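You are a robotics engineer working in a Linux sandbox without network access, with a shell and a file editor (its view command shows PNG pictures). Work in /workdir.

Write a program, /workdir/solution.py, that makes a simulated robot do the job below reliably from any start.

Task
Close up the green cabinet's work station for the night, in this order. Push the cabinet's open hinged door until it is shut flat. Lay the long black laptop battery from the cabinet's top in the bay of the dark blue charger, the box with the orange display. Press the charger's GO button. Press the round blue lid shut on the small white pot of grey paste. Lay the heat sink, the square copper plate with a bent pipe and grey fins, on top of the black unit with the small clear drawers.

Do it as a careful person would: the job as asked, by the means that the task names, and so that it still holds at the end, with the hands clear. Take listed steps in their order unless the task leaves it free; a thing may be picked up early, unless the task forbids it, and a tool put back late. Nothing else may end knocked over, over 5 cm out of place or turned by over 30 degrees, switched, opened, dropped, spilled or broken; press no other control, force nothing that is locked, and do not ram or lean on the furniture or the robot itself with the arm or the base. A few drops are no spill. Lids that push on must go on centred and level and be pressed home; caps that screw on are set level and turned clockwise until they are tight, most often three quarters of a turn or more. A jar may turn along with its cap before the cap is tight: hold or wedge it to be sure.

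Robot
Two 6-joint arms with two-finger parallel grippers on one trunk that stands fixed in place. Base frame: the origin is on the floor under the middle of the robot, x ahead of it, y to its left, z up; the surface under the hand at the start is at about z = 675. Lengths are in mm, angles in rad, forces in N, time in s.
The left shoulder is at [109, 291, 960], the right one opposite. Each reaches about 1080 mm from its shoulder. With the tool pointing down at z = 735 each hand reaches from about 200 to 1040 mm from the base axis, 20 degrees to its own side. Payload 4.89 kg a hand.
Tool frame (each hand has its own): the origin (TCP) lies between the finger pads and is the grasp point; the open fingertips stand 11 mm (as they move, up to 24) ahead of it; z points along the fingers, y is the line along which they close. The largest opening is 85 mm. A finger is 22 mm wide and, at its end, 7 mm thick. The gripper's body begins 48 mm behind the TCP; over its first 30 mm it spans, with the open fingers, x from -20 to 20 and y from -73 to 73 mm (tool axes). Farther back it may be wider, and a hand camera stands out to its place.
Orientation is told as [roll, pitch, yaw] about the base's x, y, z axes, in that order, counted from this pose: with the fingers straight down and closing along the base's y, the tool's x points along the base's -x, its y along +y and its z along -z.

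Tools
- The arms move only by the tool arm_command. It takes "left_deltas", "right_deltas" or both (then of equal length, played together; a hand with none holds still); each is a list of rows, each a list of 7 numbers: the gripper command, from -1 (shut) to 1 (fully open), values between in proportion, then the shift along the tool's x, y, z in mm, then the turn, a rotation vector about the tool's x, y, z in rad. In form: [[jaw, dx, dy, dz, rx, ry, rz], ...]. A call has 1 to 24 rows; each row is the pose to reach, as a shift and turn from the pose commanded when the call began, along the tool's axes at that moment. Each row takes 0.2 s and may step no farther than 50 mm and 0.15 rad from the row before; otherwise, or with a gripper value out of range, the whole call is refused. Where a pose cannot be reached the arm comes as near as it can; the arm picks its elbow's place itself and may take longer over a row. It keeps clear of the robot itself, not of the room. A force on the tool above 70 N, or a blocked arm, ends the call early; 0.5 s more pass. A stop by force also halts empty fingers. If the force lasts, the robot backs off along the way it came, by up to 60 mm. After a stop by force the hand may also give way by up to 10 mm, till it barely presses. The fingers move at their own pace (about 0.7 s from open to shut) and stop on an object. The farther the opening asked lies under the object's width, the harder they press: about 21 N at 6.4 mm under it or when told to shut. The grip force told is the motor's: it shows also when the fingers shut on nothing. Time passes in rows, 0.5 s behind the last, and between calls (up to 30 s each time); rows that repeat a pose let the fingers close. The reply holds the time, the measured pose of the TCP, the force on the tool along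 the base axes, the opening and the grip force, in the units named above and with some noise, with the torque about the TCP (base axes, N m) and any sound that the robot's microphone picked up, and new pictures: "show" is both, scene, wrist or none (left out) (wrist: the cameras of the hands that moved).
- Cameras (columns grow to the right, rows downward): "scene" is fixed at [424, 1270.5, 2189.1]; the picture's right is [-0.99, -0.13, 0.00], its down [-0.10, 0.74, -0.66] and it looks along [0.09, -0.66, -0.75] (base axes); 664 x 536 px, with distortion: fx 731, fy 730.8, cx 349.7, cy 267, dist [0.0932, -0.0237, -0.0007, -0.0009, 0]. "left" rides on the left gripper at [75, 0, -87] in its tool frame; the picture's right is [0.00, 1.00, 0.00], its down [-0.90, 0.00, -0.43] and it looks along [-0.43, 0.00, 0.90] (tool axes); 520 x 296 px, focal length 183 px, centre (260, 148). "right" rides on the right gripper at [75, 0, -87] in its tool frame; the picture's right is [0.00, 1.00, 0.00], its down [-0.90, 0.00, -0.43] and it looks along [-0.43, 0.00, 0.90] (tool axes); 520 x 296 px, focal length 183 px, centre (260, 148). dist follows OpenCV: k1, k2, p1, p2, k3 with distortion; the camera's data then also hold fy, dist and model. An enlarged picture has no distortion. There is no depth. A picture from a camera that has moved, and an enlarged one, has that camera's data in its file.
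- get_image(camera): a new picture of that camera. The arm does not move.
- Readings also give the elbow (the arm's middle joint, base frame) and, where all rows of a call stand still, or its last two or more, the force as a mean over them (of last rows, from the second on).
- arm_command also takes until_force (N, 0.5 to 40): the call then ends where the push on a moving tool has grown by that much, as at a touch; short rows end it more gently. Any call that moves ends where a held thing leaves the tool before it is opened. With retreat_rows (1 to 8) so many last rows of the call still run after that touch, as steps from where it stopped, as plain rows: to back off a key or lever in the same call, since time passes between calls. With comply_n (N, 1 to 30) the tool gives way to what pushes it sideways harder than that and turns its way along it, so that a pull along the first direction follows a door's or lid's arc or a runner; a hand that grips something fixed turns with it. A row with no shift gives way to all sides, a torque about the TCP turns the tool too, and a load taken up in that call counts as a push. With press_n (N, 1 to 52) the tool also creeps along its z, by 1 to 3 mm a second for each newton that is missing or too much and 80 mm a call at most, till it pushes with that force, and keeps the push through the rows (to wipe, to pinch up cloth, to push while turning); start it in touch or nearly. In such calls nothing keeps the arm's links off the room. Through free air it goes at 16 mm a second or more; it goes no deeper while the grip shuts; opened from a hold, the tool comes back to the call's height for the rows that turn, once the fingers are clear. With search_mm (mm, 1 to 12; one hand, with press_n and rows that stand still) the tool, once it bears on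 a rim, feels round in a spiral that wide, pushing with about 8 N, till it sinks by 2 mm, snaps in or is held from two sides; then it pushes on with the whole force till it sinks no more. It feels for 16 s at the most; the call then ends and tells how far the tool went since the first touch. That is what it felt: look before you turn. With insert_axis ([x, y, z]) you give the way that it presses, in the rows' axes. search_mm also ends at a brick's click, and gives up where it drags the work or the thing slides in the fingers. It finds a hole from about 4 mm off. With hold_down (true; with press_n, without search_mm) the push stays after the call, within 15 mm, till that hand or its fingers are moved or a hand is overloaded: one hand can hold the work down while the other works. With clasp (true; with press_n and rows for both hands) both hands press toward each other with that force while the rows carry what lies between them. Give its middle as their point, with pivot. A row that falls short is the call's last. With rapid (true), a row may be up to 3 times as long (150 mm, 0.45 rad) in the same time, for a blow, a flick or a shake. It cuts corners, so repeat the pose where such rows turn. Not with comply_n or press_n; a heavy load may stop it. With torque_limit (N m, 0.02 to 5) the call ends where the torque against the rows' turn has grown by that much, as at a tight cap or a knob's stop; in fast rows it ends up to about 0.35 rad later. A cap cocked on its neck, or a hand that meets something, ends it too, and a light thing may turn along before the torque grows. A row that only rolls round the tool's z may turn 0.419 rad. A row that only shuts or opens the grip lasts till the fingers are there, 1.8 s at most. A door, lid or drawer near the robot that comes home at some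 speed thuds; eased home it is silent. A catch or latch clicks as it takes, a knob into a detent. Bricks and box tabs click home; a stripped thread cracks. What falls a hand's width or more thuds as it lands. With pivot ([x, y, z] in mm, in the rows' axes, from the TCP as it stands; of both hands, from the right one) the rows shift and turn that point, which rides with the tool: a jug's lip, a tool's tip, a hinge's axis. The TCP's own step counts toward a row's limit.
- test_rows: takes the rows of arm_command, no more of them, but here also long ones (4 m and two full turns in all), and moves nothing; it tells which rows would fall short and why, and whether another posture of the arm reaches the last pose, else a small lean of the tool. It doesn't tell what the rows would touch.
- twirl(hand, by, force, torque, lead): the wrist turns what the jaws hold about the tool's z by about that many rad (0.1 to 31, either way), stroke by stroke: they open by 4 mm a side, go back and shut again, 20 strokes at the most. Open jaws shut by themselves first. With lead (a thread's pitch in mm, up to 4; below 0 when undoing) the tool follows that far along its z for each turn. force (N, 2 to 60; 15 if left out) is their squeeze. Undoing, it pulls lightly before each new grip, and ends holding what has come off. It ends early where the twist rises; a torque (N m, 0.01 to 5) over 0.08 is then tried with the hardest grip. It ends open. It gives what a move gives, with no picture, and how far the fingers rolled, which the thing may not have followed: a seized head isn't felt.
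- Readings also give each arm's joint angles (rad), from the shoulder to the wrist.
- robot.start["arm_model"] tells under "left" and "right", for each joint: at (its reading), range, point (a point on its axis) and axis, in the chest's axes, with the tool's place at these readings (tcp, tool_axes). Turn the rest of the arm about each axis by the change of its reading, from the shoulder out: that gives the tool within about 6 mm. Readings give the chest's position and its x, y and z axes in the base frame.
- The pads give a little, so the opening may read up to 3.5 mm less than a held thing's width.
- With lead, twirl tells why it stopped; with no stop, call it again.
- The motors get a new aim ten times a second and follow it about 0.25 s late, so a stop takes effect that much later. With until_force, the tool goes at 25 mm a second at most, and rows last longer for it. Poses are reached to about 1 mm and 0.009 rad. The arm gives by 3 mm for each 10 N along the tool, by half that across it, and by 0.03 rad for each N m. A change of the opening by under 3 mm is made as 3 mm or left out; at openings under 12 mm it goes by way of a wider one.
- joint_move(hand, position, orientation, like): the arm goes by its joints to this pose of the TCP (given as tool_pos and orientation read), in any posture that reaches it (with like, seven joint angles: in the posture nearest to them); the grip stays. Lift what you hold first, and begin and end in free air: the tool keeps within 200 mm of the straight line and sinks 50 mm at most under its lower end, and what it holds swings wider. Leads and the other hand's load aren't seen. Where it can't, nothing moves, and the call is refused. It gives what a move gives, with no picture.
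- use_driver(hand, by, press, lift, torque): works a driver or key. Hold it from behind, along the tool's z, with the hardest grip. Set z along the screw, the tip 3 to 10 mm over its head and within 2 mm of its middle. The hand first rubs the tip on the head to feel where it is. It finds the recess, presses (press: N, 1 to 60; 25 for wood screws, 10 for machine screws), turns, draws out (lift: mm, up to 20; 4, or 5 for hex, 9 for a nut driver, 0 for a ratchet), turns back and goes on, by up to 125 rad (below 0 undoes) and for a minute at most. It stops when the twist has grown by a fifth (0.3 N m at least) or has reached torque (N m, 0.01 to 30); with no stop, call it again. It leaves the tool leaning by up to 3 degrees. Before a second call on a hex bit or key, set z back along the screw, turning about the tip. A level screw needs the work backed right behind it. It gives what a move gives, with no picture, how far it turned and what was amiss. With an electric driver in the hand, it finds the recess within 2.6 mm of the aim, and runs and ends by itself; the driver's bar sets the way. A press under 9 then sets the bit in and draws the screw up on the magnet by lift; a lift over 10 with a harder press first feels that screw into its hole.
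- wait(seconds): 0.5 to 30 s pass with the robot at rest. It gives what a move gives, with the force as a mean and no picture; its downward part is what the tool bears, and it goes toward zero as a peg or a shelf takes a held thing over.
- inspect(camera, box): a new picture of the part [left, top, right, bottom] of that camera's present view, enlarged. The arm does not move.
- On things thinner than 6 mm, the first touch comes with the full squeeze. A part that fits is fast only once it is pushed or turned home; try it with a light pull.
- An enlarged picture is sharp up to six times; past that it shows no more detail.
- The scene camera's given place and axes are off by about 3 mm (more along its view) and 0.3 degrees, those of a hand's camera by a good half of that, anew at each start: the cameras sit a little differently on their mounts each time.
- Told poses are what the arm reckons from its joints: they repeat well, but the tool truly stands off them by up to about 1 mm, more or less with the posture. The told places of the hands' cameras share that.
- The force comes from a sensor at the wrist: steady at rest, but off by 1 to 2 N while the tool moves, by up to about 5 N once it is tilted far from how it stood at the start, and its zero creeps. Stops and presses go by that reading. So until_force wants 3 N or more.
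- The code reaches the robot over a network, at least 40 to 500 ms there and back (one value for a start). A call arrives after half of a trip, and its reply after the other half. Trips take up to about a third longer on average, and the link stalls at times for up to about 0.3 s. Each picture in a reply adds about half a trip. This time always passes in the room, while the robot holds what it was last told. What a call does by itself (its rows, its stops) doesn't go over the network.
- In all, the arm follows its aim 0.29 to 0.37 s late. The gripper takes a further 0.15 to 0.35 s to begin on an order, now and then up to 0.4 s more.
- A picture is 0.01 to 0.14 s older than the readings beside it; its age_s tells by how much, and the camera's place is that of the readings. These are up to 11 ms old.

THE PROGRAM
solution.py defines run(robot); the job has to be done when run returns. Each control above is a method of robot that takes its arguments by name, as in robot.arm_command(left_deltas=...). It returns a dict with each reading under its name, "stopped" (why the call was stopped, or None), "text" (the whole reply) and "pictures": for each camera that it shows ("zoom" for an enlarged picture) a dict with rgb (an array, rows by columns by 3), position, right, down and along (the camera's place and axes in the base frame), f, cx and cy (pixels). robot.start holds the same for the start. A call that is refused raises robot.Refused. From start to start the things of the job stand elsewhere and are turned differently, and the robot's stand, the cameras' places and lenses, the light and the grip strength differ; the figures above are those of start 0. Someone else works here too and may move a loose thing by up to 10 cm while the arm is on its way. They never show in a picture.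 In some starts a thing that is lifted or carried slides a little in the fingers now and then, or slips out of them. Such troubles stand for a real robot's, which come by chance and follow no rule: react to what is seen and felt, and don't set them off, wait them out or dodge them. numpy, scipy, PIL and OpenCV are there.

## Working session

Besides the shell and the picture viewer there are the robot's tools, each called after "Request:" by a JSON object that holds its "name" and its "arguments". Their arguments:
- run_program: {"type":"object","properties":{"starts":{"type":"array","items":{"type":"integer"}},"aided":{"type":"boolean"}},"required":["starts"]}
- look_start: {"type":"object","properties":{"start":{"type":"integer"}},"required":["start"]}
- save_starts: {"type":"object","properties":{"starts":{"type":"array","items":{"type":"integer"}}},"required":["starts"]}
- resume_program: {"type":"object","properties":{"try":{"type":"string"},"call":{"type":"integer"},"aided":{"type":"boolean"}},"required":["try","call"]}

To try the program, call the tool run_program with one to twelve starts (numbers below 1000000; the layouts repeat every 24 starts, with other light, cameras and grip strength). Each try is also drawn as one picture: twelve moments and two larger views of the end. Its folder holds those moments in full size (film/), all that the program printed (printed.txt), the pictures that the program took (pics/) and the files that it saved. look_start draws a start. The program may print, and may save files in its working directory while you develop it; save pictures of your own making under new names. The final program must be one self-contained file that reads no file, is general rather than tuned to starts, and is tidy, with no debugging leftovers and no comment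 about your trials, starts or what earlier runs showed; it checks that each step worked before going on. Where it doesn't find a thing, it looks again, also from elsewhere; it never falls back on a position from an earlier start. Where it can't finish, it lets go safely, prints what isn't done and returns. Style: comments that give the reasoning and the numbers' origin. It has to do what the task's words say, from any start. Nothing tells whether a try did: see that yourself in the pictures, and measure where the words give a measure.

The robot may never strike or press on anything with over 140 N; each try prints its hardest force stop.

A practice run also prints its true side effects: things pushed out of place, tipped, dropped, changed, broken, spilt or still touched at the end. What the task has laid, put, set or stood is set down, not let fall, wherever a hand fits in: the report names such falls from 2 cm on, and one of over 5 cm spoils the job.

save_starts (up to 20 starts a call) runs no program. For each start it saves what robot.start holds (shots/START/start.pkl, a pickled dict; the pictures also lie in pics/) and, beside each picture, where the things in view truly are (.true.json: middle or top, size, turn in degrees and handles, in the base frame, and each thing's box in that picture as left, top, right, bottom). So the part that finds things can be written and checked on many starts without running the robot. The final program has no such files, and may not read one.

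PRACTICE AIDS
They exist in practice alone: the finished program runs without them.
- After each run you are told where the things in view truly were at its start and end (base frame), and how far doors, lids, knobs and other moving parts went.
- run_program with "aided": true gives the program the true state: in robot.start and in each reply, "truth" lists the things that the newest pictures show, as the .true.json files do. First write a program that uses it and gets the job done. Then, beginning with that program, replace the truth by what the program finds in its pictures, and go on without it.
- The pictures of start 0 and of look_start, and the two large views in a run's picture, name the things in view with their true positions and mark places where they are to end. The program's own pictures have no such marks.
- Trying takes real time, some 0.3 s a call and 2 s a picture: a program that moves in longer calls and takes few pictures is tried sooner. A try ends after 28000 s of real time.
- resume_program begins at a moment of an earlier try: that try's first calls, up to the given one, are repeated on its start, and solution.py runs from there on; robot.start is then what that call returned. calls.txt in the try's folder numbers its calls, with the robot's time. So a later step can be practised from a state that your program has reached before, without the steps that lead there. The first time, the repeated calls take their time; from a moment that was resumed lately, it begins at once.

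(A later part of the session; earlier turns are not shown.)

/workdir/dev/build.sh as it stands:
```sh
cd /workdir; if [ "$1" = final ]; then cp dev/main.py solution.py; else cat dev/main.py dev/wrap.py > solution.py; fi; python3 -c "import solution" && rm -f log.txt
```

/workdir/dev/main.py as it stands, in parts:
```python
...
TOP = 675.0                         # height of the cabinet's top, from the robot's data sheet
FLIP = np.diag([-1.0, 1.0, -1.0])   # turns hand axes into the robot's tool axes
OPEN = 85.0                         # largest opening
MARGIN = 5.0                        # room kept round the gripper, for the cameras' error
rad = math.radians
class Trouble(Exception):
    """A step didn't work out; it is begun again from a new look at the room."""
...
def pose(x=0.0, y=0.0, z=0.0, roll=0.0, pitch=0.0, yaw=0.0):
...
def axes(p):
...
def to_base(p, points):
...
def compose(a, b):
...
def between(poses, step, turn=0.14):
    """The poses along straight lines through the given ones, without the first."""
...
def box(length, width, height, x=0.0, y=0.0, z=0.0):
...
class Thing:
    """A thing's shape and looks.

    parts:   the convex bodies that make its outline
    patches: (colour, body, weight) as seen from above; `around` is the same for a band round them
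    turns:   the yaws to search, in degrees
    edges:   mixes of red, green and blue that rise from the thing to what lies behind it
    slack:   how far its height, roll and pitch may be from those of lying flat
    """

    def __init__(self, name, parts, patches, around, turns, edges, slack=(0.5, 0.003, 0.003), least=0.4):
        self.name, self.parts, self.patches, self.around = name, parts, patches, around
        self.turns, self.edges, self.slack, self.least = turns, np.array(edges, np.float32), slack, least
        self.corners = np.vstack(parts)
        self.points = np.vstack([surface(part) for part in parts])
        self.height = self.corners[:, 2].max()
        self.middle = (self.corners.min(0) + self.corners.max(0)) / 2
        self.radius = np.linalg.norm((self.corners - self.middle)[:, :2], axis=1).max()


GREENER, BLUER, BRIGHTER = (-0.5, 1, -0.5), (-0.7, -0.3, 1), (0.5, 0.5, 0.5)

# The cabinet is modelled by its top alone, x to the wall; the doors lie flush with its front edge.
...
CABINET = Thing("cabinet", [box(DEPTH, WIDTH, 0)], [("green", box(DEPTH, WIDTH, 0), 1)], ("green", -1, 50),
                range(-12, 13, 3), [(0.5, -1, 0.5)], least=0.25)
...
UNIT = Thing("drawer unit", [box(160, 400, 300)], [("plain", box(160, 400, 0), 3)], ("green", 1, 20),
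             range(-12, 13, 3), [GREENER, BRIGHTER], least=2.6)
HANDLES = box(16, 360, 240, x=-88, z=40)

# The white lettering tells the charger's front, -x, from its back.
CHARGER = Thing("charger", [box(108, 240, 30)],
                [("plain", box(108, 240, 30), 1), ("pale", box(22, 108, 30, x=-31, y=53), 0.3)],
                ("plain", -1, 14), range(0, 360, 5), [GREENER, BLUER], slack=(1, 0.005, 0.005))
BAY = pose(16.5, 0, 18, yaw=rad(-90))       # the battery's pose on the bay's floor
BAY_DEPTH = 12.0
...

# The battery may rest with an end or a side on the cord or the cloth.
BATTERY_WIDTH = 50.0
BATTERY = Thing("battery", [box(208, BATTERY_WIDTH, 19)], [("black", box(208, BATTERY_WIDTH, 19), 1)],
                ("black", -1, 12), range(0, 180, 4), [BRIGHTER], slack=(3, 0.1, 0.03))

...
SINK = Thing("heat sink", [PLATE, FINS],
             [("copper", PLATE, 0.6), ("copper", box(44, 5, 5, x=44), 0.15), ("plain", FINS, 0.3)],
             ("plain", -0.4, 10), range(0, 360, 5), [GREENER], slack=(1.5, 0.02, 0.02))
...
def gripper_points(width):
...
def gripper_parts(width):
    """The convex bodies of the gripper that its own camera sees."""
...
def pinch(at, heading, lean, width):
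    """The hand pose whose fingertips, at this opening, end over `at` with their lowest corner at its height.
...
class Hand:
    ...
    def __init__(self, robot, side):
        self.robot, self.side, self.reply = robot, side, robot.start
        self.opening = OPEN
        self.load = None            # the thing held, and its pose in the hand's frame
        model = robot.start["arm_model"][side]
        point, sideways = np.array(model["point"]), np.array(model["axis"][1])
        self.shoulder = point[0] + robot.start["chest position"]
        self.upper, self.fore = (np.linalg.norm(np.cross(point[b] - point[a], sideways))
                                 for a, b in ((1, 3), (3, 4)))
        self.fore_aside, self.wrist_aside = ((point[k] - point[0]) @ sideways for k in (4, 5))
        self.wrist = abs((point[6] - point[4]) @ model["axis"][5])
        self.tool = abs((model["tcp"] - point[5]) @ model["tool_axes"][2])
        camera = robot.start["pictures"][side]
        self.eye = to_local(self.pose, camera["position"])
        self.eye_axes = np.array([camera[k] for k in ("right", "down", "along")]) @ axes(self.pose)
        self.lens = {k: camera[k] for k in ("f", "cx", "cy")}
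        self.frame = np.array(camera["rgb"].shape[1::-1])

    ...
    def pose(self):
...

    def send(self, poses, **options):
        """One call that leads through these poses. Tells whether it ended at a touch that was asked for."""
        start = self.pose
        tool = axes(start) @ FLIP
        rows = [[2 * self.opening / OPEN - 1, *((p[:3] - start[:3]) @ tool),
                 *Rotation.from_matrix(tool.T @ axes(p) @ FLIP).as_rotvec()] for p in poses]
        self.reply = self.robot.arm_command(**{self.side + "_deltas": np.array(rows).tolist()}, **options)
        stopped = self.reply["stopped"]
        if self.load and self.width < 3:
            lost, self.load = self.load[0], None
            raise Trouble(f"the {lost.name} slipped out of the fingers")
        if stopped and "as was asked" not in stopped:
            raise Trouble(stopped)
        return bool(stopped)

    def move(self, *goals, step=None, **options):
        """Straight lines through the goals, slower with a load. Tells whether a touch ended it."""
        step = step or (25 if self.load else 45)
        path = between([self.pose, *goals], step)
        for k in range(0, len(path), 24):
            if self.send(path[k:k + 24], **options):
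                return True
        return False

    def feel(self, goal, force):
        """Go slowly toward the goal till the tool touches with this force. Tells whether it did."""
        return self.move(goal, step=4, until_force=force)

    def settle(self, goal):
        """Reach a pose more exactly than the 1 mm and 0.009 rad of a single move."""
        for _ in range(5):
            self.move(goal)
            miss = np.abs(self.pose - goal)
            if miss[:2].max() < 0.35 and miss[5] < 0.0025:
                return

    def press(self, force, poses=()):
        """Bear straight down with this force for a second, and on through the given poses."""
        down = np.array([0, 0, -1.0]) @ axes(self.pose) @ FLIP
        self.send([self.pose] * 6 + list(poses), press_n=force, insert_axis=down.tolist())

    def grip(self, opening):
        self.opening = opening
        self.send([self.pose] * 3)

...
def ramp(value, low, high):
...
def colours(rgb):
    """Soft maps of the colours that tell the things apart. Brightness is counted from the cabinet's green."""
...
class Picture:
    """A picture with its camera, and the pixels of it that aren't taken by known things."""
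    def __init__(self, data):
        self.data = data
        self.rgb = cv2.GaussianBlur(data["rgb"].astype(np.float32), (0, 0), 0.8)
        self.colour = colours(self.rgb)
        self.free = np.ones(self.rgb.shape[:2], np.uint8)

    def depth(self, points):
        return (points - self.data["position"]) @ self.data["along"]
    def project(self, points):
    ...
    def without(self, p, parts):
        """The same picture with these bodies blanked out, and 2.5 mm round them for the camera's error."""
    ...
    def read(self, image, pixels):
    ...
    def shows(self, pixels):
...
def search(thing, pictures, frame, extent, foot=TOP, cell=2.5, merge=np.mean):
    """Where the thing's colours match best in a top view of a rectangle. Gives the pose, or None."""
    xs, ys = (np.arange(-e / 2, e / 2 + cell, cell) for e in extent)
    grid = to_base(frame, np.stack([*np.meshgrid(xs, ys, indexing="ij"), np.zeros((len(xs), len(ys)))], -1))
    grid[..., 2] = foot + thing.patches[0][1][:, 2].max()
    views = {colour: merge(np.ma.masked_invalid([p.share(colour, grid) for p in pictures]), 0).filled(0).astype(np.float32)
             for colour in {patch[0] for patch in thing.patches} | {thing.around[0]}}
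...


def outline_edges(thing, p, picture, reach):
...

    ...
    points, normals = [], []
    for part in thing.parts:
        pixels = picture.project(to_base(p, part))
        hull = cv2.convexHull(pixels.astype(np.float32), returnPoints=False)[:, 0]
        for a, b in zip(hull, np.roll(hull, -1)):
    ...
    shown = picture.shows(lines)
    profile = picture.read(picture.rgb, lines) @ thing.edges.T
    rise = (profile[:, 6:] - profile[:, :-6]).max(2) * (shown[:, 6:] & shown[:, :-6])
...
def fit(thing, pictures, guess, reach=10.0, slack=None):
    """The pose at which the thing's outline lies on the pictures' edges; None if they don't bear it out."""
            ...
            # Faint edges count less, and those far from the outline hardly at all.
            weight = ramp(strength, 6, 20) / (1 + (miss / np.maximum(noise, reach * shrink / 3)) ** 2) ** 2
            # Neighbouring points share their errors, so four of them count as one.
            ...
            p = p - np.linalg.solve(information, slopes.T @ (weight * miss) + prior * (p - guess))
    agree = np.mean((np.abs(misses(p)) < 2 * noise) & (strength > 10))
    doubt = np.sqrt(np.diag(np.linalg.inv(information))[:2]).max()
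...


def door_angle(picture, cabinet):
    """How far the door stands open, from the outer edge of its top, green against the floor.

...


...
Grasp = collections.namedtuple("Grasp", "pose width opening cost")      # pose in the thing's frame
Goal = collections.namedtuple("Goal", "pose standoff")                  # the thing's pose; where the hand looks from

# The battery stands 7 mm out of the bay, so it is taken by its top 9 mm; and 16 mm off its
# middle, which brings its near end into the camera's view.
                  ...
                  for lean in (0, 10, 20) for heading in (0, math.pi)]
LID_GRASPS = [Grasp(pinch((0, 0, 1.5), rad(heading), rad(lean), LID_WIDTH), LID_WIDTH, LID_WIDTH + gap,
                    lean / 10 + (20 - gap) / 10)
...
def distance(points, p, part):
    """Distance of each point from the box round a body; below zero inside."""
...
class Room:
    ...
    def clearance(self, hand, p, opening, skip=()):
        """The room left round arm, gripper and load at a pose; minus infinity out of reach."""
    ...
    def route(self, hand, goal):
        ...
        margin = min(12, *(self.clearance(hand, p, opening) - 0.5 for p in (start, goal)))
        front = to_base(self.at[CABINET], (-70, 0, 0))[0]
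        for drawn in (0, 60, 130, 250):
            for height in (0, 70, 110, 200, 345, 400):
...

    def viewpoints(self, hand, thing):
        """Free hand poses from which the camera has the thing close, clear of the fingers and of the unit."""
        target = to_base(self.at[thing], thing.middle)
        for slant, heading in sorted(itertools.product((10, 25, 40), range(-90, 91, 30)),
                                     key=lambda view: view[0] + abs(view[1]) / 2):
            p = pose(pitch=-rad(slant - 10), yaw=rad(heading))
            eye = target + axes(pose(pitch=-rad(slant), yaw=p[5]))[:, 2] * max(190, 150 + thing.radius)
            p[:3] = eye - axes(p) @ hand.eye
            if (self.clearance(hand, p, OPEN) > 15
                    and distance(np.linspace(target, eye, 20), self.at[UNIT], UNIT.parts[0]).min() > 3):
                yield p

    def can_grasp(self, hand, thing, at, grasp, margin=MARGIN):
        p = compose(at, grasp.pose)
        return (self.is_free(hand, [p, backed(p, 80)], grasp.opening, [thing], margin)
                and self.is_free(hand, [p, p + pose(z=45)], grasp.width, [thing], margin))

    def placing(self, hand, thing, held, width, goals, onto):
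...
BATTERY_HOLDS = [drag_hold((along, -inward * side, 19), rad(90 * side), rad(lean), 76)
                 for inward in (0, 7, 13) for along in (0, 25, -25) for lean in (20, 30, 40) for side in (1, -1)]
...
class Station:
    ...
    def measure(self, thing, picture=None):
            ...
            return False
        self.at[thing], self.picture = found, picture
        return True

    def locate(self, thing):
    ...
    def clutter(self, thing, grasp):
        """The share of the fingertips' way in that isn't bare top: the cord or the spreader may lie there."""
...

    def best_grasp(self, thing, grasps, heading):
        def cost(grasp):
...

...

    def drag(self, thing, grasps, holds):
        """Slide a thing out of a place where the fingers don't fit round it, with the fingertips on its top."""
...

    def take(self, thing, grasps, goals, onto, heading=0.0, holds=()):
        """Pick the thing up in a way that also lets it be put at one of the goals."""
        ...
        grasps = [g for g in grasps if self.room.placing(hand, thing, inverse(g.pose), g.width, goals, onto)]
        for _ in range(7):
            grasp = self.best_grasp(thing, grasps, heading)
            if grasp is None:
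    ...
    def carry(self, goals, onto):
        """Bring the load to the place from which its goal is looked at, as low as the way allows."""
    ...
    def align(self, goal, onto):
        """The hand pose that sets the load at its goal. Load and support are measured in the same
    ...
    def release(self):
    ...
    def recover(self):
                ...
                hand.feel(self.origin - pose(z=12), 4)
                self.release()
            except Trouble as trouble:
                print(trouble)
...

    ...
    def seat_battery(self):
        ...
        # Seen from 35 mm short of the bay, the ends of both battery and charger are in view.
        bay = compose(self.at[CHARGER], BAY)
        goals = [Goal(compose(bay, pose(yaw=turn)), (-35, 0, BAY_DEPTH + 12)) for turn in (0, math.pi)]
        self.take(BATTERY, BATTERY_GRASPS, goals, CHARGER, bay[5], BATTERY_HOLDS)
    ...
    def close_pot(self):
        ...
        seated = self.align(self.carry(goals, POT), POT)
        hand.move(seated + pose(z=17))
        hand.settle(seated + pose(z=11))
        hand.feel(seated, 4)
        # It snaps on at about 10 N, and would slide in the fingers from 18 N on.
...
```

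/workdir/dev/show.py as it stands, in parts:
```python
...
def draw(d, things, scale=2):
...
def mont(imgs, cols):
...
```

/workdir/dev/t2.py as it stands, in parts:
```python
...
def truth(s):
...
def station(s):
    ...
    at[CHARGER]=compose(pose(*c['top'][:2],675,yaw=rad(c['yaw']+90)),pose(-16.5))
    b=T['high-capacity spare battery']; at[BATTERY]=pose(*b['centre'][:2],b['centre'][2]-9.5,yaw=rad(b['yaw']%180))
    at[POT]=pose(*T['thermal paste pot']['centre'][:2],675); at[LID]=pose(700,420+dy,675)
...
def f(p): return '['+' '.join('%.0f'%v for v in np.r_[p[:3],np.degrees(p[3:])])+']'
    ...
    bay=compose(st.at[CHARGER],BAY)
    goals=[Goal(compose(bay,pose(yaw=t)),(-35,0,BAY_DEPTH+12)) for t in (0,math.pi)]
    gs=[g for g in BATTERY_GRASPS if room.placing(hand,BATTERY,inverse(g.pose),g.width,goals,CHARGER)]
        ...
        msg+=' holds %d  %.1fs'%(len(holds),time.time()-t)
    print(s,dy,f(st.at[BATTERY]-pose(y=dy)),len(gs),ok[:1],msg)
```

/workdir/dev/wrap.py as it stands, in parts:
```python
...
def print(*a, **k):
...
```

```bash
cd /workdir; cat runs/010_start1/calls.txt | sed -n 24,28p | cut -c1-400; python3 - <<'E'
s=open('dev/main.py').read()
s=s.replace('''    parts:   the convex bodies that make its outline
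''','''    parts:   its convex bodies
''')
s=s.replace('''    edges:   mixes of red, green and blue that rise from the thing to what lies behind it
''','''    edges:   mixes of log red, green and blue that rise from the thing to what lies round it
    outline: the bodies whose outline that marks, if they aren't its parts
''')
s=s.replace('''    def __init__(self, name, parts, patches, around, turns, edges, slack=(0.5, 0.003, 0.003), least=0.4):
        self.name, self.parts, self.patches, self.around = name, parts, patches, around
''','''    def __init__(self, name, parts, patches, around, turns, edges, outline=None, slack=(0.5, 0.003, 0.003), least=0.4):
        self.name, self.parts, self.patches, self.around = name, parts, patches, around
        self.outline = outline or parts
''')
s=s.replace("(0.5, 0.5, 0.5)\n","(0.3, 0.3, 0.3)\n")
s=s.replace("range(-12, 13, 3), [GREENER, BRIGHTER], least=2.6)","range(-12, 13, 3), [BRIGHTER], least=2.6)")
s=s.replace('''range(0, 360, 5), [GREENER, BLUER], slack=(1, 0.005, 0.005))''','''range(0, 360, 5), [GREENER, BLUER], [box(108, 240, 0, z=29)], (1, 0.005, 0.005))''')
s=s.replace('''range(0, 180, 4), [BRIGHTER], slack=(3, 0.1, 0.03))''','''range(0, 180, 4), [GREENER, BLUER], [box(208, BATTERY_WIDTH, 0, z=18)], (3, 0.06, 0.02))''')
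s=s.replace('''        self.colour = colours(self.rgb)
''','''        self.colour = colours(self.rgb)
        # In logarithms a hue's edge is as strong in the shade as in the light; the offset keeps the grain down.
        self.tones = 100 * np.log(self.rgb + 25)
''')
s=s.replace('''    for part in thing.parts:
        pixels = picture.project(to_base(p, part))
        hull''','''    for part in thing.outline:
        pixels = picture.project(to_base(p, part))
        hull''')
s=s.replace("picture.read(picture.rgb, lines)","picture.read(picture.tones, lines)")
open('dev/main.py','w').write(s)
E
cat > dev/t3.py <<'E'
# offline: refit things in logged close pictures, against the truth.  t3.py thing out.png runs...
import sys,pickle,glob,re,cv2,numpy as np
sys.path.insert(0,'/workdir/dev'); import main as M, show as S
from main import *
N={'charger':'battery charger','battery':'high-capacity spare battery','pot':'thermal paste pot','lid':'paste pot lid','heat sink':'copper heat sink'}
thing=S.TH[sys.argv[1]]; imgs=[]; seen=set()
for run in sys.argv[3:]:
    log=open(run+'/log.txt').read().split('\n')
    for i,l in enumerate(log):
        m=re.match(r'(\d+) .*(measure|align)>look',l)
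        if not m or not any(x.startswith('      ') and thing.name in x[:24] for x in log[i+1:i+3]): continue
        d=pickle.load(open(run+'/p%03d.pkl'%int(m[1]),'rb'))
        key=(run,)+tuple(np.round(d['hand']/[8,8,8,.1,.1,.1]))
        if key in seen: continue
        seen.add(key)
        t=[t for t in d['truth'] if t['name']==N[thing.name]]
        pic=Picture(d).without(d['hand'],gripper_parts(d['width'])).without(d['at']['drawer unit'],UNIT.parts)
        if m[2]=='align':
            held=S.TH[d['load'][0]]; g=compose(d['hand'],d['load'][1])
            p=fit(held,[pic],g,8,slack=(2,.02,.06))
            if held is not thing: p=fit(thing,[pic.without(p if p is not None else g,held.parts)],d['at'][thing.name],8,slack=(2,.003,.003))
        else:
            last=d['at'][thing.name]
            p=search(thing,[pic],pose(*to_base(last,thing.middle)),(2*thing.radius+90,)*2,cell=2)
            if p is not None: p=fit(thing,[pic],p)
        mid=thing.middle if thing is not SINK else (28.5,35,5.5)
        print(run[5:],m[1],m[2],np.degrees(d['hand'][4:]).round(), None if p is None else (np.round(to_base(p,mid)-t[0]['centre'],1) if t else '',np.degrees(p[3:]).round(1)), (t[0]['yaw'],t[0]['tilt']) if t else '')
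        imgs.append(S.draw(d,[] if p is None else [(thing.outline,p,(255,0,255))],1))
cv2.imwrite(sys.argv[2],S.mont(imgs[:12],3)[...,::-1])
E
python3 dev/t3.py battery pics/a.png runs/010_start1 runs/010_start2 | sed 's/array//g' | head -60;  python3 dev/t3.py charger pics/b.png runs/010_start1 runs/010_start2 | sed 's/array//g' | head -20
```

```text
24 35.3 s arm_command
25 37.0 s arm_command
26 40.6 s arm_command
27 42.0 s arm_command
28 44.0 s arm_command
010_start1 22 measure [-30.  -0.] None (91.0, 4)
010_start1 30 measure [-15.  -0.] (([0.2, 0.1, 1.3]), ([6.100e+00, 1.000e-01, 1.119e+02])) (112.0, 4)
010_start1 32 measure [-20. -65.] (([ 1.1, -0.7, -1.1]), ([  1.3,   0.5, 112. ])) (112.0, 4)
010_start1 34 measure [ -9. -68.] (([ 0.8, -1.3, -4.3]), ([  1.5,   0.4, 111.9])) (112.0, 4)
010_start1 40 align [-10. -90.] (([ 0.3, -0.3,  0.9]), ([ -0. ,   3.8, -89.9])) (90.0, 5)
010_start1 50 align [-16. -91.] (([1.4, 0.2, 2.9]), ([ -0.1,  -1.4, -90.2])) (90.0, 2)
010_start1 77 measure [-15. -30.] (([ 2.2, -0.4, -1.9]), ([ 3.800e+00, -1.000e-01,  1.117e+02])) (112.0, 3)
010_start1 79 measure [-10. -68.] (([ 1.1, -0.8, -3.4]), ([  0.5,   0.3, 112.2])) (112.0, 3)
010_start1 123 measure [-15.  30.] (([ 2.5,  0.2, -0.6]), ([  4.5,  -1. , 112.8])) (113.0, 4)
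010_start1 125 measure [-19. -64.] (([ 0.9, -0.6, -2.1]), ([  1.4,  -0.5, 113.1])) (113.0, 4)
010_start1 127 measure [ -9. -68.] (([ 1.2, -1. , -3.9]), ([ 1.400e+00, -1.000e-01,  1.126e+02])) (113.0, 4)
010_start1 151 align [-21. -91.] (([0.4, 0.4, 0.8]), ([ -0. ,  -0.1, -91. ])) (89.0, 1)
010_start1 171 measure [-15.   0.] (([ 2.1, -0.5, -1.6]), ([  5. ,  -0.8, 113.3])) (114.0, 5)
010_start1 173 measure [-19. -64.] (([ 0.5, -1.5, -1.8]), ([  1.6,  -0.7, 113.9])) (114.0, 5)
010_start1 177 measure [ -9. -66.] (([ 1. , -1.4, -3.8]), ([ -0.6,  -0.4, 113.8])) (114.0, 5)
010_start1 179 measure [-18. -65.] (([ 0.4, -1.7, -2.8]), ([  2. ,  -0.3, 113.8])) (114.0, 5)
010_start1 181 measure [ -9. -66.] (([ 0.7, -1.1, -3.9]), ([ -0.5,  -0.5, 113.8])) (114.0, 5)
010_start1 185 measure [ -9. -66.] (([ 0.7, -1.6, -3.9]), ([ 3.000e-01, -1.000e-01,  1.139e+02])) (114.0, 5)
010_start1 211 align [-15. -91.] (([1. , 1. , 3.7]), ([  0.1,  -0.5, -90.6])) (90.0, 0)
010_start1 242 measure [-15.  30.] (([ 2.1,  0.6, -0.4]), ([  4.9,  -1. , 113.7])) (114.0, 5)
010_start1 270 align [-19. -91.] (([-1. ,  0.6,  3.3]), ([ -0.4,  -1.7, -91. ])) (90.0, 1)
010_start1 289 measure [-19. -63.] (([ 0.8, -1.1, -3. ]), ([  2.4,  -0.6, 114.5])) (114.0, 5)
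010_start1 291 measure [ -9. -66.] (([ 1.2, -2. , -5. ]), ([  1.3,   0. , 114.2])) (114.0, 5)
010_start1 337 measure [-15. -30.] (([ 2.8, -0.3, -4.4]), ([  4.7,  -0. , 113.9])) (114.0, 5)
010_start2 22 measure [-30.  -0.] (([-1.2,  1.8, -0.3]), ([ 1.1, -0.2, 66.1])) (-114.0, 0)
010_start2 35 measure [-15. -30.] (([-0.1,  1.5, -0.8]), ([ 1.6, -0.7, 66.2])) (-114.0, 0)
010_start2 37 measure [ -20. -112.] (([ 0.7,  0.1, -2. ]), ([-1.6,  1. , 66.1])) (-114.0, 0)
010_start2 39 measure [ -10. -114.] (([ 0.8, -0.6, -3.1]), ([ 0.2,  1. , 66. ])) (-114.0, 0)
010_start2 41 measure [ -19. -114.] (([ 0.1,  0.4, -3. ]), ([-1.5,  1.1, 66. ])) (-114.0, 0)
010_start2 43 measure [ -10. -114.] (([ 1. , -0.6, -2.6]), ([-0.2,  0.9, 66. ])) (-114.0, 0)
010_start2 45 measure [ -19. -114.] (([ 0.6, -0.7, -2.5]), ([-1.6,  0.9, 66.1])) (-114.0, 0)
010_start2 57 measure [-30.   0.] (([-0.8,  1.8, -0.7]), ([ 1. , -0.1, 65.8])) (-114.0, 0)
010_start2 59 measure [ -20. -113.] (([ 0.4, -0.3, -2.6]), ([-1.3,  0.9, 65.9])) (-114.0, 0)
010_start2 79 measure [-15.  -0.] (([-0.5,  1.7, -0.9]), ([ 1.6, -0.4, 66. ])) (-114.0, 0)
010_start2 81 measure [ -20. -112.] (([ 0. ,  0.4, -4.1]), ([-1.3, -0.4, 65.8])) (-114.0, 0)
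010_start2 103 measure [ -20. -113.] (([ 0.6,  0.2, -2.9]), ([-2.5,  0.8, 66. ])) (-114.0, 0)
010_start2 167 measure [-15. -30.] (([ 0.3,  1.6, -0.3]), ([ 1.5, -0.7, 66.2])) (-114.0, 0)
010_start1 20 measure [-0. -0.] (([ 2.3, -0.9,  0.7]), ([-0.2, -0. , -0.2])) (-90.0, 0)
010_start1 40 align [-10. -90.] (([-0.5,  0.1,  0.3]), ([-0.2, -0. , -0.2])) (-90.0, 0)
010_start1 50 align [-16. -91.] (([-0.6,  0.4,  0.3]), ([-0.2, -0. , -0.3])) (-90.0, 0)
010_start1 75 measure [  0. -30.] (([ 1.5, -2. ,  0.5]), ([-0.1,  0. , -0.2])) (-90.0, 0)
010_start1 121 measure [ 0. 30.] (([ 2.9, -1.1,  0.1]), ([-0.1, -0. , -0.3])) (-90.0, 0)
010_start1 151 align [-21. -91.] (([-0.4,  0.8,  0.1]), ([-0.1, -0. , -0.7])) (-90.0, 0)
010_start1 191 measure [  0. -30.] (([ 2. , -1.3,  1. ]), ([-0.1, -0. , -0.6])) (-90.0, 0)
010_start1 211 align [-15. -91.] (([0.2, 0.7, 0.7]), ([-0.1, -0. , -0.6])) (-90.0, 0)
010_start1 270 align [-19. -91.] (([-0.5,  0.7,  0.1]), ([-0.1, -0. , -0.5])) (-90.0, 0)
010_start1 335 measure [  0. -30.] (([ 1.2, -1.9,  0.3]), ([-0.1,  0. , -0.5])) (-90.0, 0)
010_start2 20 measure [0. 0.] (([0. , 1. , 0.2]), ([-0.1,  0. ,  0.4])) (-90.0, 0)
010_start2 33 measure [  0. -30.] (([0.5, 1.5, 1. ]), ([-0.1,  0. ,  0.2])) (-90.0, 0)
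010_start2 55 measure [ 0. 30.] (([-0.3,  0.4,  0.7]), ([-0.1, -0. ,  0.2])) (-90.0, 0)
010_start2 121 measure [ 0. 30.] (([-0.3,  1. ,  0.4]), ([-0.1,  0. ,  0.2])) (-90.0, 0)
```

View /workdir/pics/a.png

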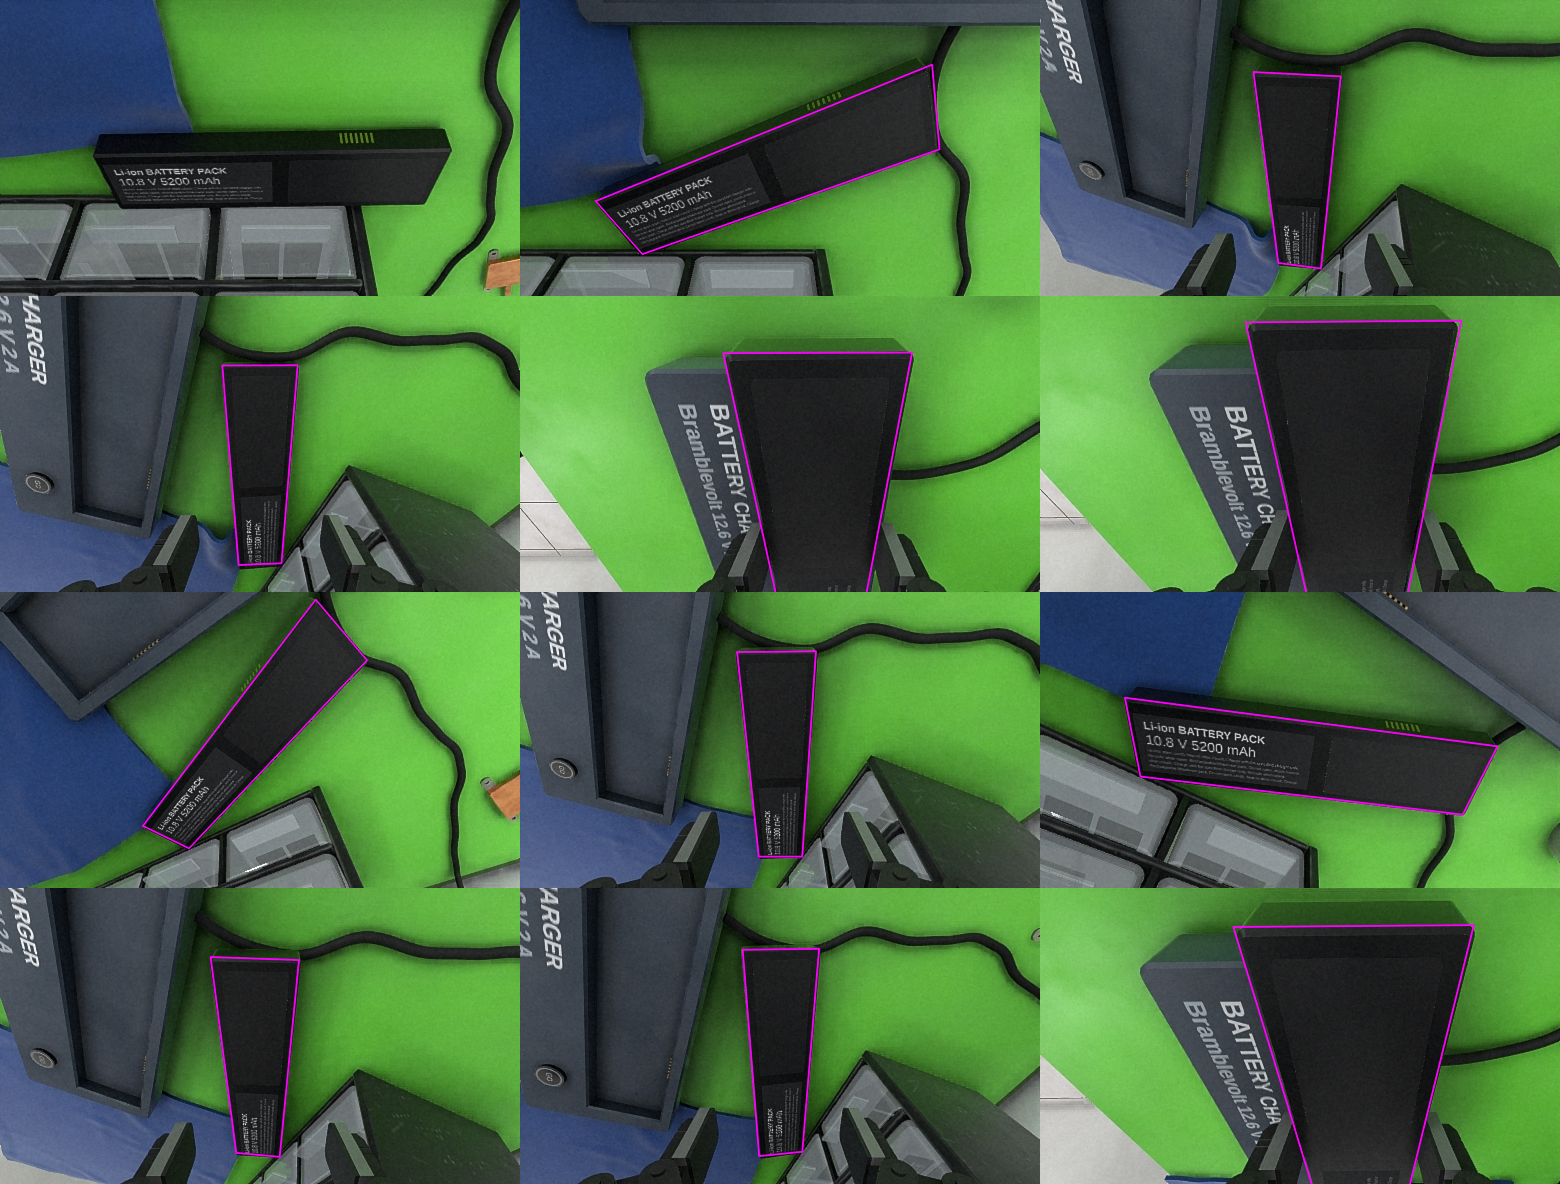

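```bash
cd /workdir; python3 - <<'E'
s=open('dev/main.py').read()
def rep(a,b,n=1):
    global s
    assert s.count(a)>=1, a
    s=s.replace(a,b)
rep("[box(208, BATTERY_WIDTH, 0, z=18)], (3, 0.06, 0.02))","[box(207.2, 49.2, 0, z=18)], (2, 0.05, 0.02))")
rep('''# The battery may rest with an end or a side on the cord or the cloth.
''','''# The battery's label is on its -x half; its contacts meet the bay's when it lies as BAY says.
# It may rest with an end or a side on the cord or the cloth.
''')
rep('''# The white lettering tells the charger's front, -x, from its back.
''','''# The white lettering tells the charger's front, -x, from its back. Its sides, like the battery's,
# mirror the green top, so the outline to go by is that of the upper face, inside its chamfer.
''')
# commanded pose
rep('''        self.load = None            # the thing held, and its pose in the hand's frame
''','''        self.load = None            # the thing held, and its pose in the hand's frame
        self.aim = self.pose        # the pose commanded last, from which the next rows count
''')
a=s.index('    def send(self'); b=s.index('    def feel(self')
s=s[:a]+'''    def send(self, poses, **options):
        """One call that leads through these poses. Gives the reason if it was stopped."""
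        tool = axes(self.aim) @ FLIP
        rows = [[2 * self.opening / OPEN - 1, *((p[:3] - self.aim[:3]) @ tool),
                 *Rotation.from_matrix(tool.T @ axes(p) @ FLIP).as_rotvec()] for p in poses]
        try:
            self.reply = self.robot.arm_command(**{self.side + "_deltas": np.array(rows).tolist()}, **options)
        except self.robot.Refused as refusal:
            raise Trouble(str(refusal)) from None
        stopped = self.reply["stopped"]
        # Counting from the measured pose each time would add the arm's play twice.
        miss = np.abs(self.pose - poses[-1])
        self.aim = self.pose if stopped or miss[:3].max() > 2 or miss[3:].max() > 0.02 else poses[-1]
        if self.load and (self.width < 3 or "left the tool" in (stopped or "")):
            lost, self.load = self.load[0], None
            raise Trouble(f"the {lost.name} slipped out of the fingers")
        return stopped

    def move(self, *goals, step=None, **options):
        """Straight lines through the goals, slower with a load. Tells whether a touch ended it."""
        path = between([self.aim, *goals], step or (25 if self.load else 45))
        for k in range(0, len(path), 24):
            stopped = self.send(path[k:k + 24], **options)
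            if stopped and "left the tool" in stopped:      # what the fingertips had only pressed on
                return self.move(*goals, step=step, **options)
            if stopped and "as was asked" not in stopped:
                raise Trouble(stopped)
            if stopped:
                return True
        return False

'''+s[b:]
a=s.index('    def settle(self'); b=s.index('    def press(self')
s=s[:a]+s[b:]
rep('''        self.send([self.pose] * 6 + list(poses), press_n=force, insert_axis=down.tolist())
''','''        stopped = self.send([self.aim] * 6 + list(poses), press_n=force, insert_axis=down.tolist())
        if stopped:
            raise Trouble(stopped)
''')
rep("        self.send([self.pose] * 3)","        self.send([self.aim] * 3)")
rep(".filled(0).astype",".filled(0.3).astype")
rep('''    """Where the thing's colours match best in a top view of a rectangle. Gives the pose, or None."""''','''    """Where the thing's colours match best in a top view of a rectangle. Gives the pose, or None.

    What can't be seen counts as a weak match, so that a partly hidden thing is found where it is.
    """''')
rep("ramp(strength, 6, 20)","ramp(strength, 10, 30)")
rep("(strength > 10))","(strength > 18))")
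rep('''def door_angle(''','''def by_label(battery, picture):
    """The battery's pose, turned end for end if the white print shows on its other half."""
    half = np.array([[(x, y, BATTERY.height) for x in range(15, 96)] for y in range(-17, 18)])
    contrast = []
    for side in (1, -1):
        pixels = picture.project(to_base(battery, half * (side, 1, 1)))
        tones = picture.read(picture.tones, pixels)[picture.shows(pixels)]
        contrast.append(np.ptp(np.percentile(tones.mean(1), (50, 98))) if len(tones) > 300 else 30)
    return compose(battery, pose(yaw=math.pi * (contrast[0] > contrast[1])))


def door_angle(''')
a=s.index('# The battery stands 7 mm'); b=s.index('LID_GRASPS =')
s=s[:a]+'''# The battery is taken 12 mm off its middle, which brings its near end into the camera's view. The
# deep grip holds it level; the shallow one keeps clear of the cord and the cloth's folds.
BATTERY_GRASPS = [Grasp(pinch((-12 * math.cos(heading), 0, height), heading, rad(lean), BATTERY_WIDTH),
                        BATTERY_WIDTH, BATTERY_WIDTH + 16, lean / 10 + height)
                  for lean in (0, 10, 20) for heading in (0, math.pi) for height in (5, 9)]
'''+s[b:]
rep("front = to_base(self.at[CABINET], (-70, 0, 0))[0]","front = to_base(self.at[CABINET], (-110, 0, 0))[0]")
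rep("for drawn in (0, 60, 130, 250):","for drawn in (0, 60, 130, 300):")
a=s.index('    def viewpoints(self'); b=s.index('    def can_grasp(')
s=s[:a]+'''    def viewpoints(self, hand, thing):
        """Free hand poses from which the camera has the thing clear of the fingers and of the unit.

        The steepest come first; beside the unit, those are from above its top.
        """
        target = to_base(self.at[thing], thing.middle)
        near = max(190, 150 + thing.radius)
        for slant, heading, far in sorted(itertools.product((5, 15, 25, 40), range(-90, 91, 30), (near, 440)),
                                          key=lambda view: view[0] + abs(view[1]) / 5 + view[2] / 15):
            p = pose(pitch=-rad(slant - 10), yaw=rad(heading))
            eye = target + axes(pose(pitch=-rad(slant), yaw=p[5]))[:, 2] * far
            p[:3] = eye - axes(p) @ hand.eye
            if (self.clearance(hand, p, OPEN) > 15
                    and distance(np.linspace(target, eye, 20), self.at[UNIT], UNIT.parts[0]).min() > 3):
                yield p

'''+s[b:]
rep('''        self.at[thing], self.picture = found, picture
        return True
''','''        if thing is BATTERY:
            found = by_label(found, picture)
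        # One picture tells the place of the upper face well, its height and slope poorly.
        self.at[thing] = pose(*to_base(found, (0, 0, thing.height))[:2], TOP, yaw=found[5])
        self.picture = picture
        return True
''')
a=s.index('    def best_grasp('); b=s.index('    def drag(self')
s=s[:a]+'''    def best_grasp(self, thing, grasps, chosen):
        """The cheapest grasp that has room. The one chosen before is kept unless another is clearly better."""
        def cost(grasp):
            turn = abs(compose(self.at[thing], grasp.pose)[5])
            return grasp.cost + turn / 2 + 60 * self.clutter(thing, grasp) - 3 * (grasp is chosen)

        return next((grasp for grasp in sorted(grasps, key=cost) if self.room.can_grasp(
            self.left, thing, self.at[thing], grasp, MARGIN - 2.5 * (grasp is chosen))), None)

'''+s[b:]
rep("def take(self, thing, grasps, goals, onto, heading=0.0, holds=()):","def take(self, thing, grasps, goals, onto, holds=()):")
rep('''        for _ in range(7):
            grasp = self.best_grasp(thing, grasps, heading)''','''        grasp = None
        for _ in range(7):
            grasp = self.best_grasp(thing, grasps, grasp)''')
a=s.index("        bay = compose(self.at[CHARGER], BAY)\n"); b=s.index("        self.release()\n        # With an end")
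s=s[:a]+'''        goals = [Goal(compose(self.at[CHARGER], BAY), (-35, 0, BAY_DEPTH + 14))]
        self.take(BATTERY, BATTERY_GRASPS, goals, CHARGER, BATTERY_HOLDS)
        for _ in range(3):
            seated = self.align(self.carry(goals, CHARGER), CHARGER)
            above = seated + pose(z=BAY_DEPTH + 6)
            hand.move(above + pose(z=6), above)
            hand.feel(seated - pose(z=3), 4)
            # With the battery between the bay's walls, it is the fingertips that meet the rim.
            if to_base(hand.pose, gripper_points(hand.width))[:, 2].min() < TOP + CHARGER.height + 2.5:
                break
            hand.move(above + pose(z=8))
        else:
            raise Trouble("the battery doesn't go into the bay")
'''+s[b:]
rep('''        hand.move(seated + pose(z=17))
        hand.settle(seated + pose(z=11))
''','''        hand.move(seated + pose(z=17), seated + pose(z=11))
''')
open('dev/main.py','w').write(s)
s=open('dev/t2.py').read()
s=s.replace("yaw=rad(b['yaw']%180)","yaw=rad(b['yaw'])").replace("for t in (0,math.pi)]","for t in (0,)]").replace("BAY_DEPTH+12","BAY_DEPTH+14")
s=s.replace("    print(s,dy,","    v=next(room.viewpoints(hand,BATTERY)); print(s,dy,f(v),")
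open('dev/t2.py','w').write(s)
E
python3 dev/t2.py 0 1 2 3 6 7 8 10 11 12 14 15 17 18 20 21 22;  python3 dev/t3.py battery pics/a.png runs/010_start1 runs/010_start2 | sed 's/array//g' | awk 'NR<9 || NR>24 && NR<29'; sh dev/build.sh
```

```text
0 0.0 [808 115 1034 0 5 0] [780 115 680 0 0 -91] 12 [] [786 115 715 0 -20 -1]->[-20 30 0 0 0 0] holds 27  1.2s
1 -100.0 [779 -3 1031 0 -5 0] [811 97 676 0 0 91] 12 [] [801 -3 713 0 -30 1]->[-50 28 0 0 0 10] holds 6  2.4s
2 50.0 [826 182 1028 0 5 0] [797 133 674 0 0 -114] 12 [] [799 182 711 0 -30 -24]->[-20 31 0 0 0 20] holds 21  1.9s
3 0.0 [839 101 1032 0 5 30] [813 87 678 0 0 -90] 12 [] [800 87 714 0 -40 0]->[-50 38 0 0 0 10] holds 3  3.1s
6 0.0 [814 120 1032 0 5 0] [786 120 678 0 0 71] 12 [] [789 119 714 0 -30 -19]->[-30 21 0 0 0 20] holds 25  2.3s
7 0.0 [856 189 1029 0 5 0] [828 189 674 0 0 -174] 12 [] [828 186 711 0 -30 -84]->[-20 0 0 0 0 0] holds 25  0.6s
8 -100.0 [771 40 1032 0 -5 0] [803 139 678 0 0 -85] 12 [] [799 39 715 0 -30 5]->[-20 20 0 0 0 0] holds 13  0.5s
10 -100.0 [847 98 1028 0 -5 0] [880 198 674 0 0 6] 12 [] [881 92 710 0 -20 -84]->[0 50 0 0 0 0] holds 26  1.3s
11 0.0 [807 115 1032 0 5 0] [779 116 678 0 0 -96] 12 [] [785 115 713 0 -20 -6]->[-20 21 0 0 0 10] holds 27  1.3s
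12 -50.0 [854 142 1018 0 -15 0] [944 191 674 0 0 -5] 12 [] [919 145 710 0 -20 -95]->[3 48 0 0 0 -20] holds 8  0.8s
14 0.0 [811 100 1032 0 5 0] [782 99 678 0 0 -84] 12 [] [788 100 713 0 -20 6]->[-20 40 0 0 0 0] holds 27  1.7s
15 0.0 [793 96 1032 0 5 0] [763 96 678 0 0 90] 12 [] [769 96 713 0 -20 -0]->[-0 22 0 0 0 20] holds 27  1.5s
17 0.0 [816 108 1032 0 5 0] [788 107 678 0 0 101] 12 [] [791 108 714 0 -30 11]->[-20 10 0 0 0 10] holds 24  0.9s
18 -100.0 [790 52 1034 0 5 0] [763 152 680 0 0 -72] 12 ['[-12 0 26 0 -0 0]'] 
20 -50.0 [780 34 1031 0 5 0] [751 83 678 0 0 83] 12 [] [757 32 713 0 -20 -7]->[0 60 0 0 0 0] holds 27  3.0s
21 -50.0 [762 32 1031 0 -5 0] [794 82 678 0 0 -78] 12 [] [791 57 714 0 -30 12]->[-30 50 0 0 0 0] holds 17  2.3s
22 -50.0 [826 75 1031 0 5 30] [802 110 676 0 0 97] 12 [] [795 59 713 0 -40 7]->[-20 29 0 0 0 10] holds 10  1.3s
010_start1 22 measure [-30.  -0.] None (91.0, 4)
010_start1 30 measure [-15.  -0.] (([-0. ,  0.2,  2. ]), ([  4.7,   0.2, 111.9])) (112.0, 4)
010_start1 32 measure [-20. -65.] (([0.9, 0.4, 0.4]), ([  2. ,   0.3, 112. ])) (112.0, 4)
010_start1 34 measure [ -9. -68.] (([ 0.6, -0.8, -1.6]), ([  1. ,   0.7, 111.9])) (112.0, 4)
010_start1 40 align [-10. -90.] (([0.9, 0.1, 1.1]), ([  0.1,   3.9, -89.8])) (90.0, 5)
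010_start1 50 align [-16. -91.] (([0.8, 0.4, 2.5]), ([ -0.1,  -1.6, -90.2])) (90.0, 2)
010_start1 77 measure [-15. -30.] (([ 2.9,  0.5, -4.2]), ([-1.000e-01, -7.000e-01,  1.119e+02])) (112.0, 3)
010_start1 79 measure [-10. -68.] (([ 0.8, -0.2, -1.9]), ([  0.7,  -0. , 112.1])) (112.0, 3)
010_start2 22 measure [-30.  -0.] (([-1.8,  1.7,  0.4]), ([ 0.3, -0.2, 66.1])) (-114.0, 0)
010_start2 35 measure [-15. -30.] (([-0.3,  1.6,  0.1]), ([ 0.3, -0.7, 66.2])) (-114.0, 0)
010_start2 37 measure [ -20. -112.] (([ 1.5,  1.1, -0.4]), ([-1. ,  0.7, 66.2])) (-114.0, 0)
010_start2 39 measure [ -10. -114.] (([ 1.1,  0.2, -1.1]), ([-0.1,  0.5, 65.9])) (-114.0, 0)
```

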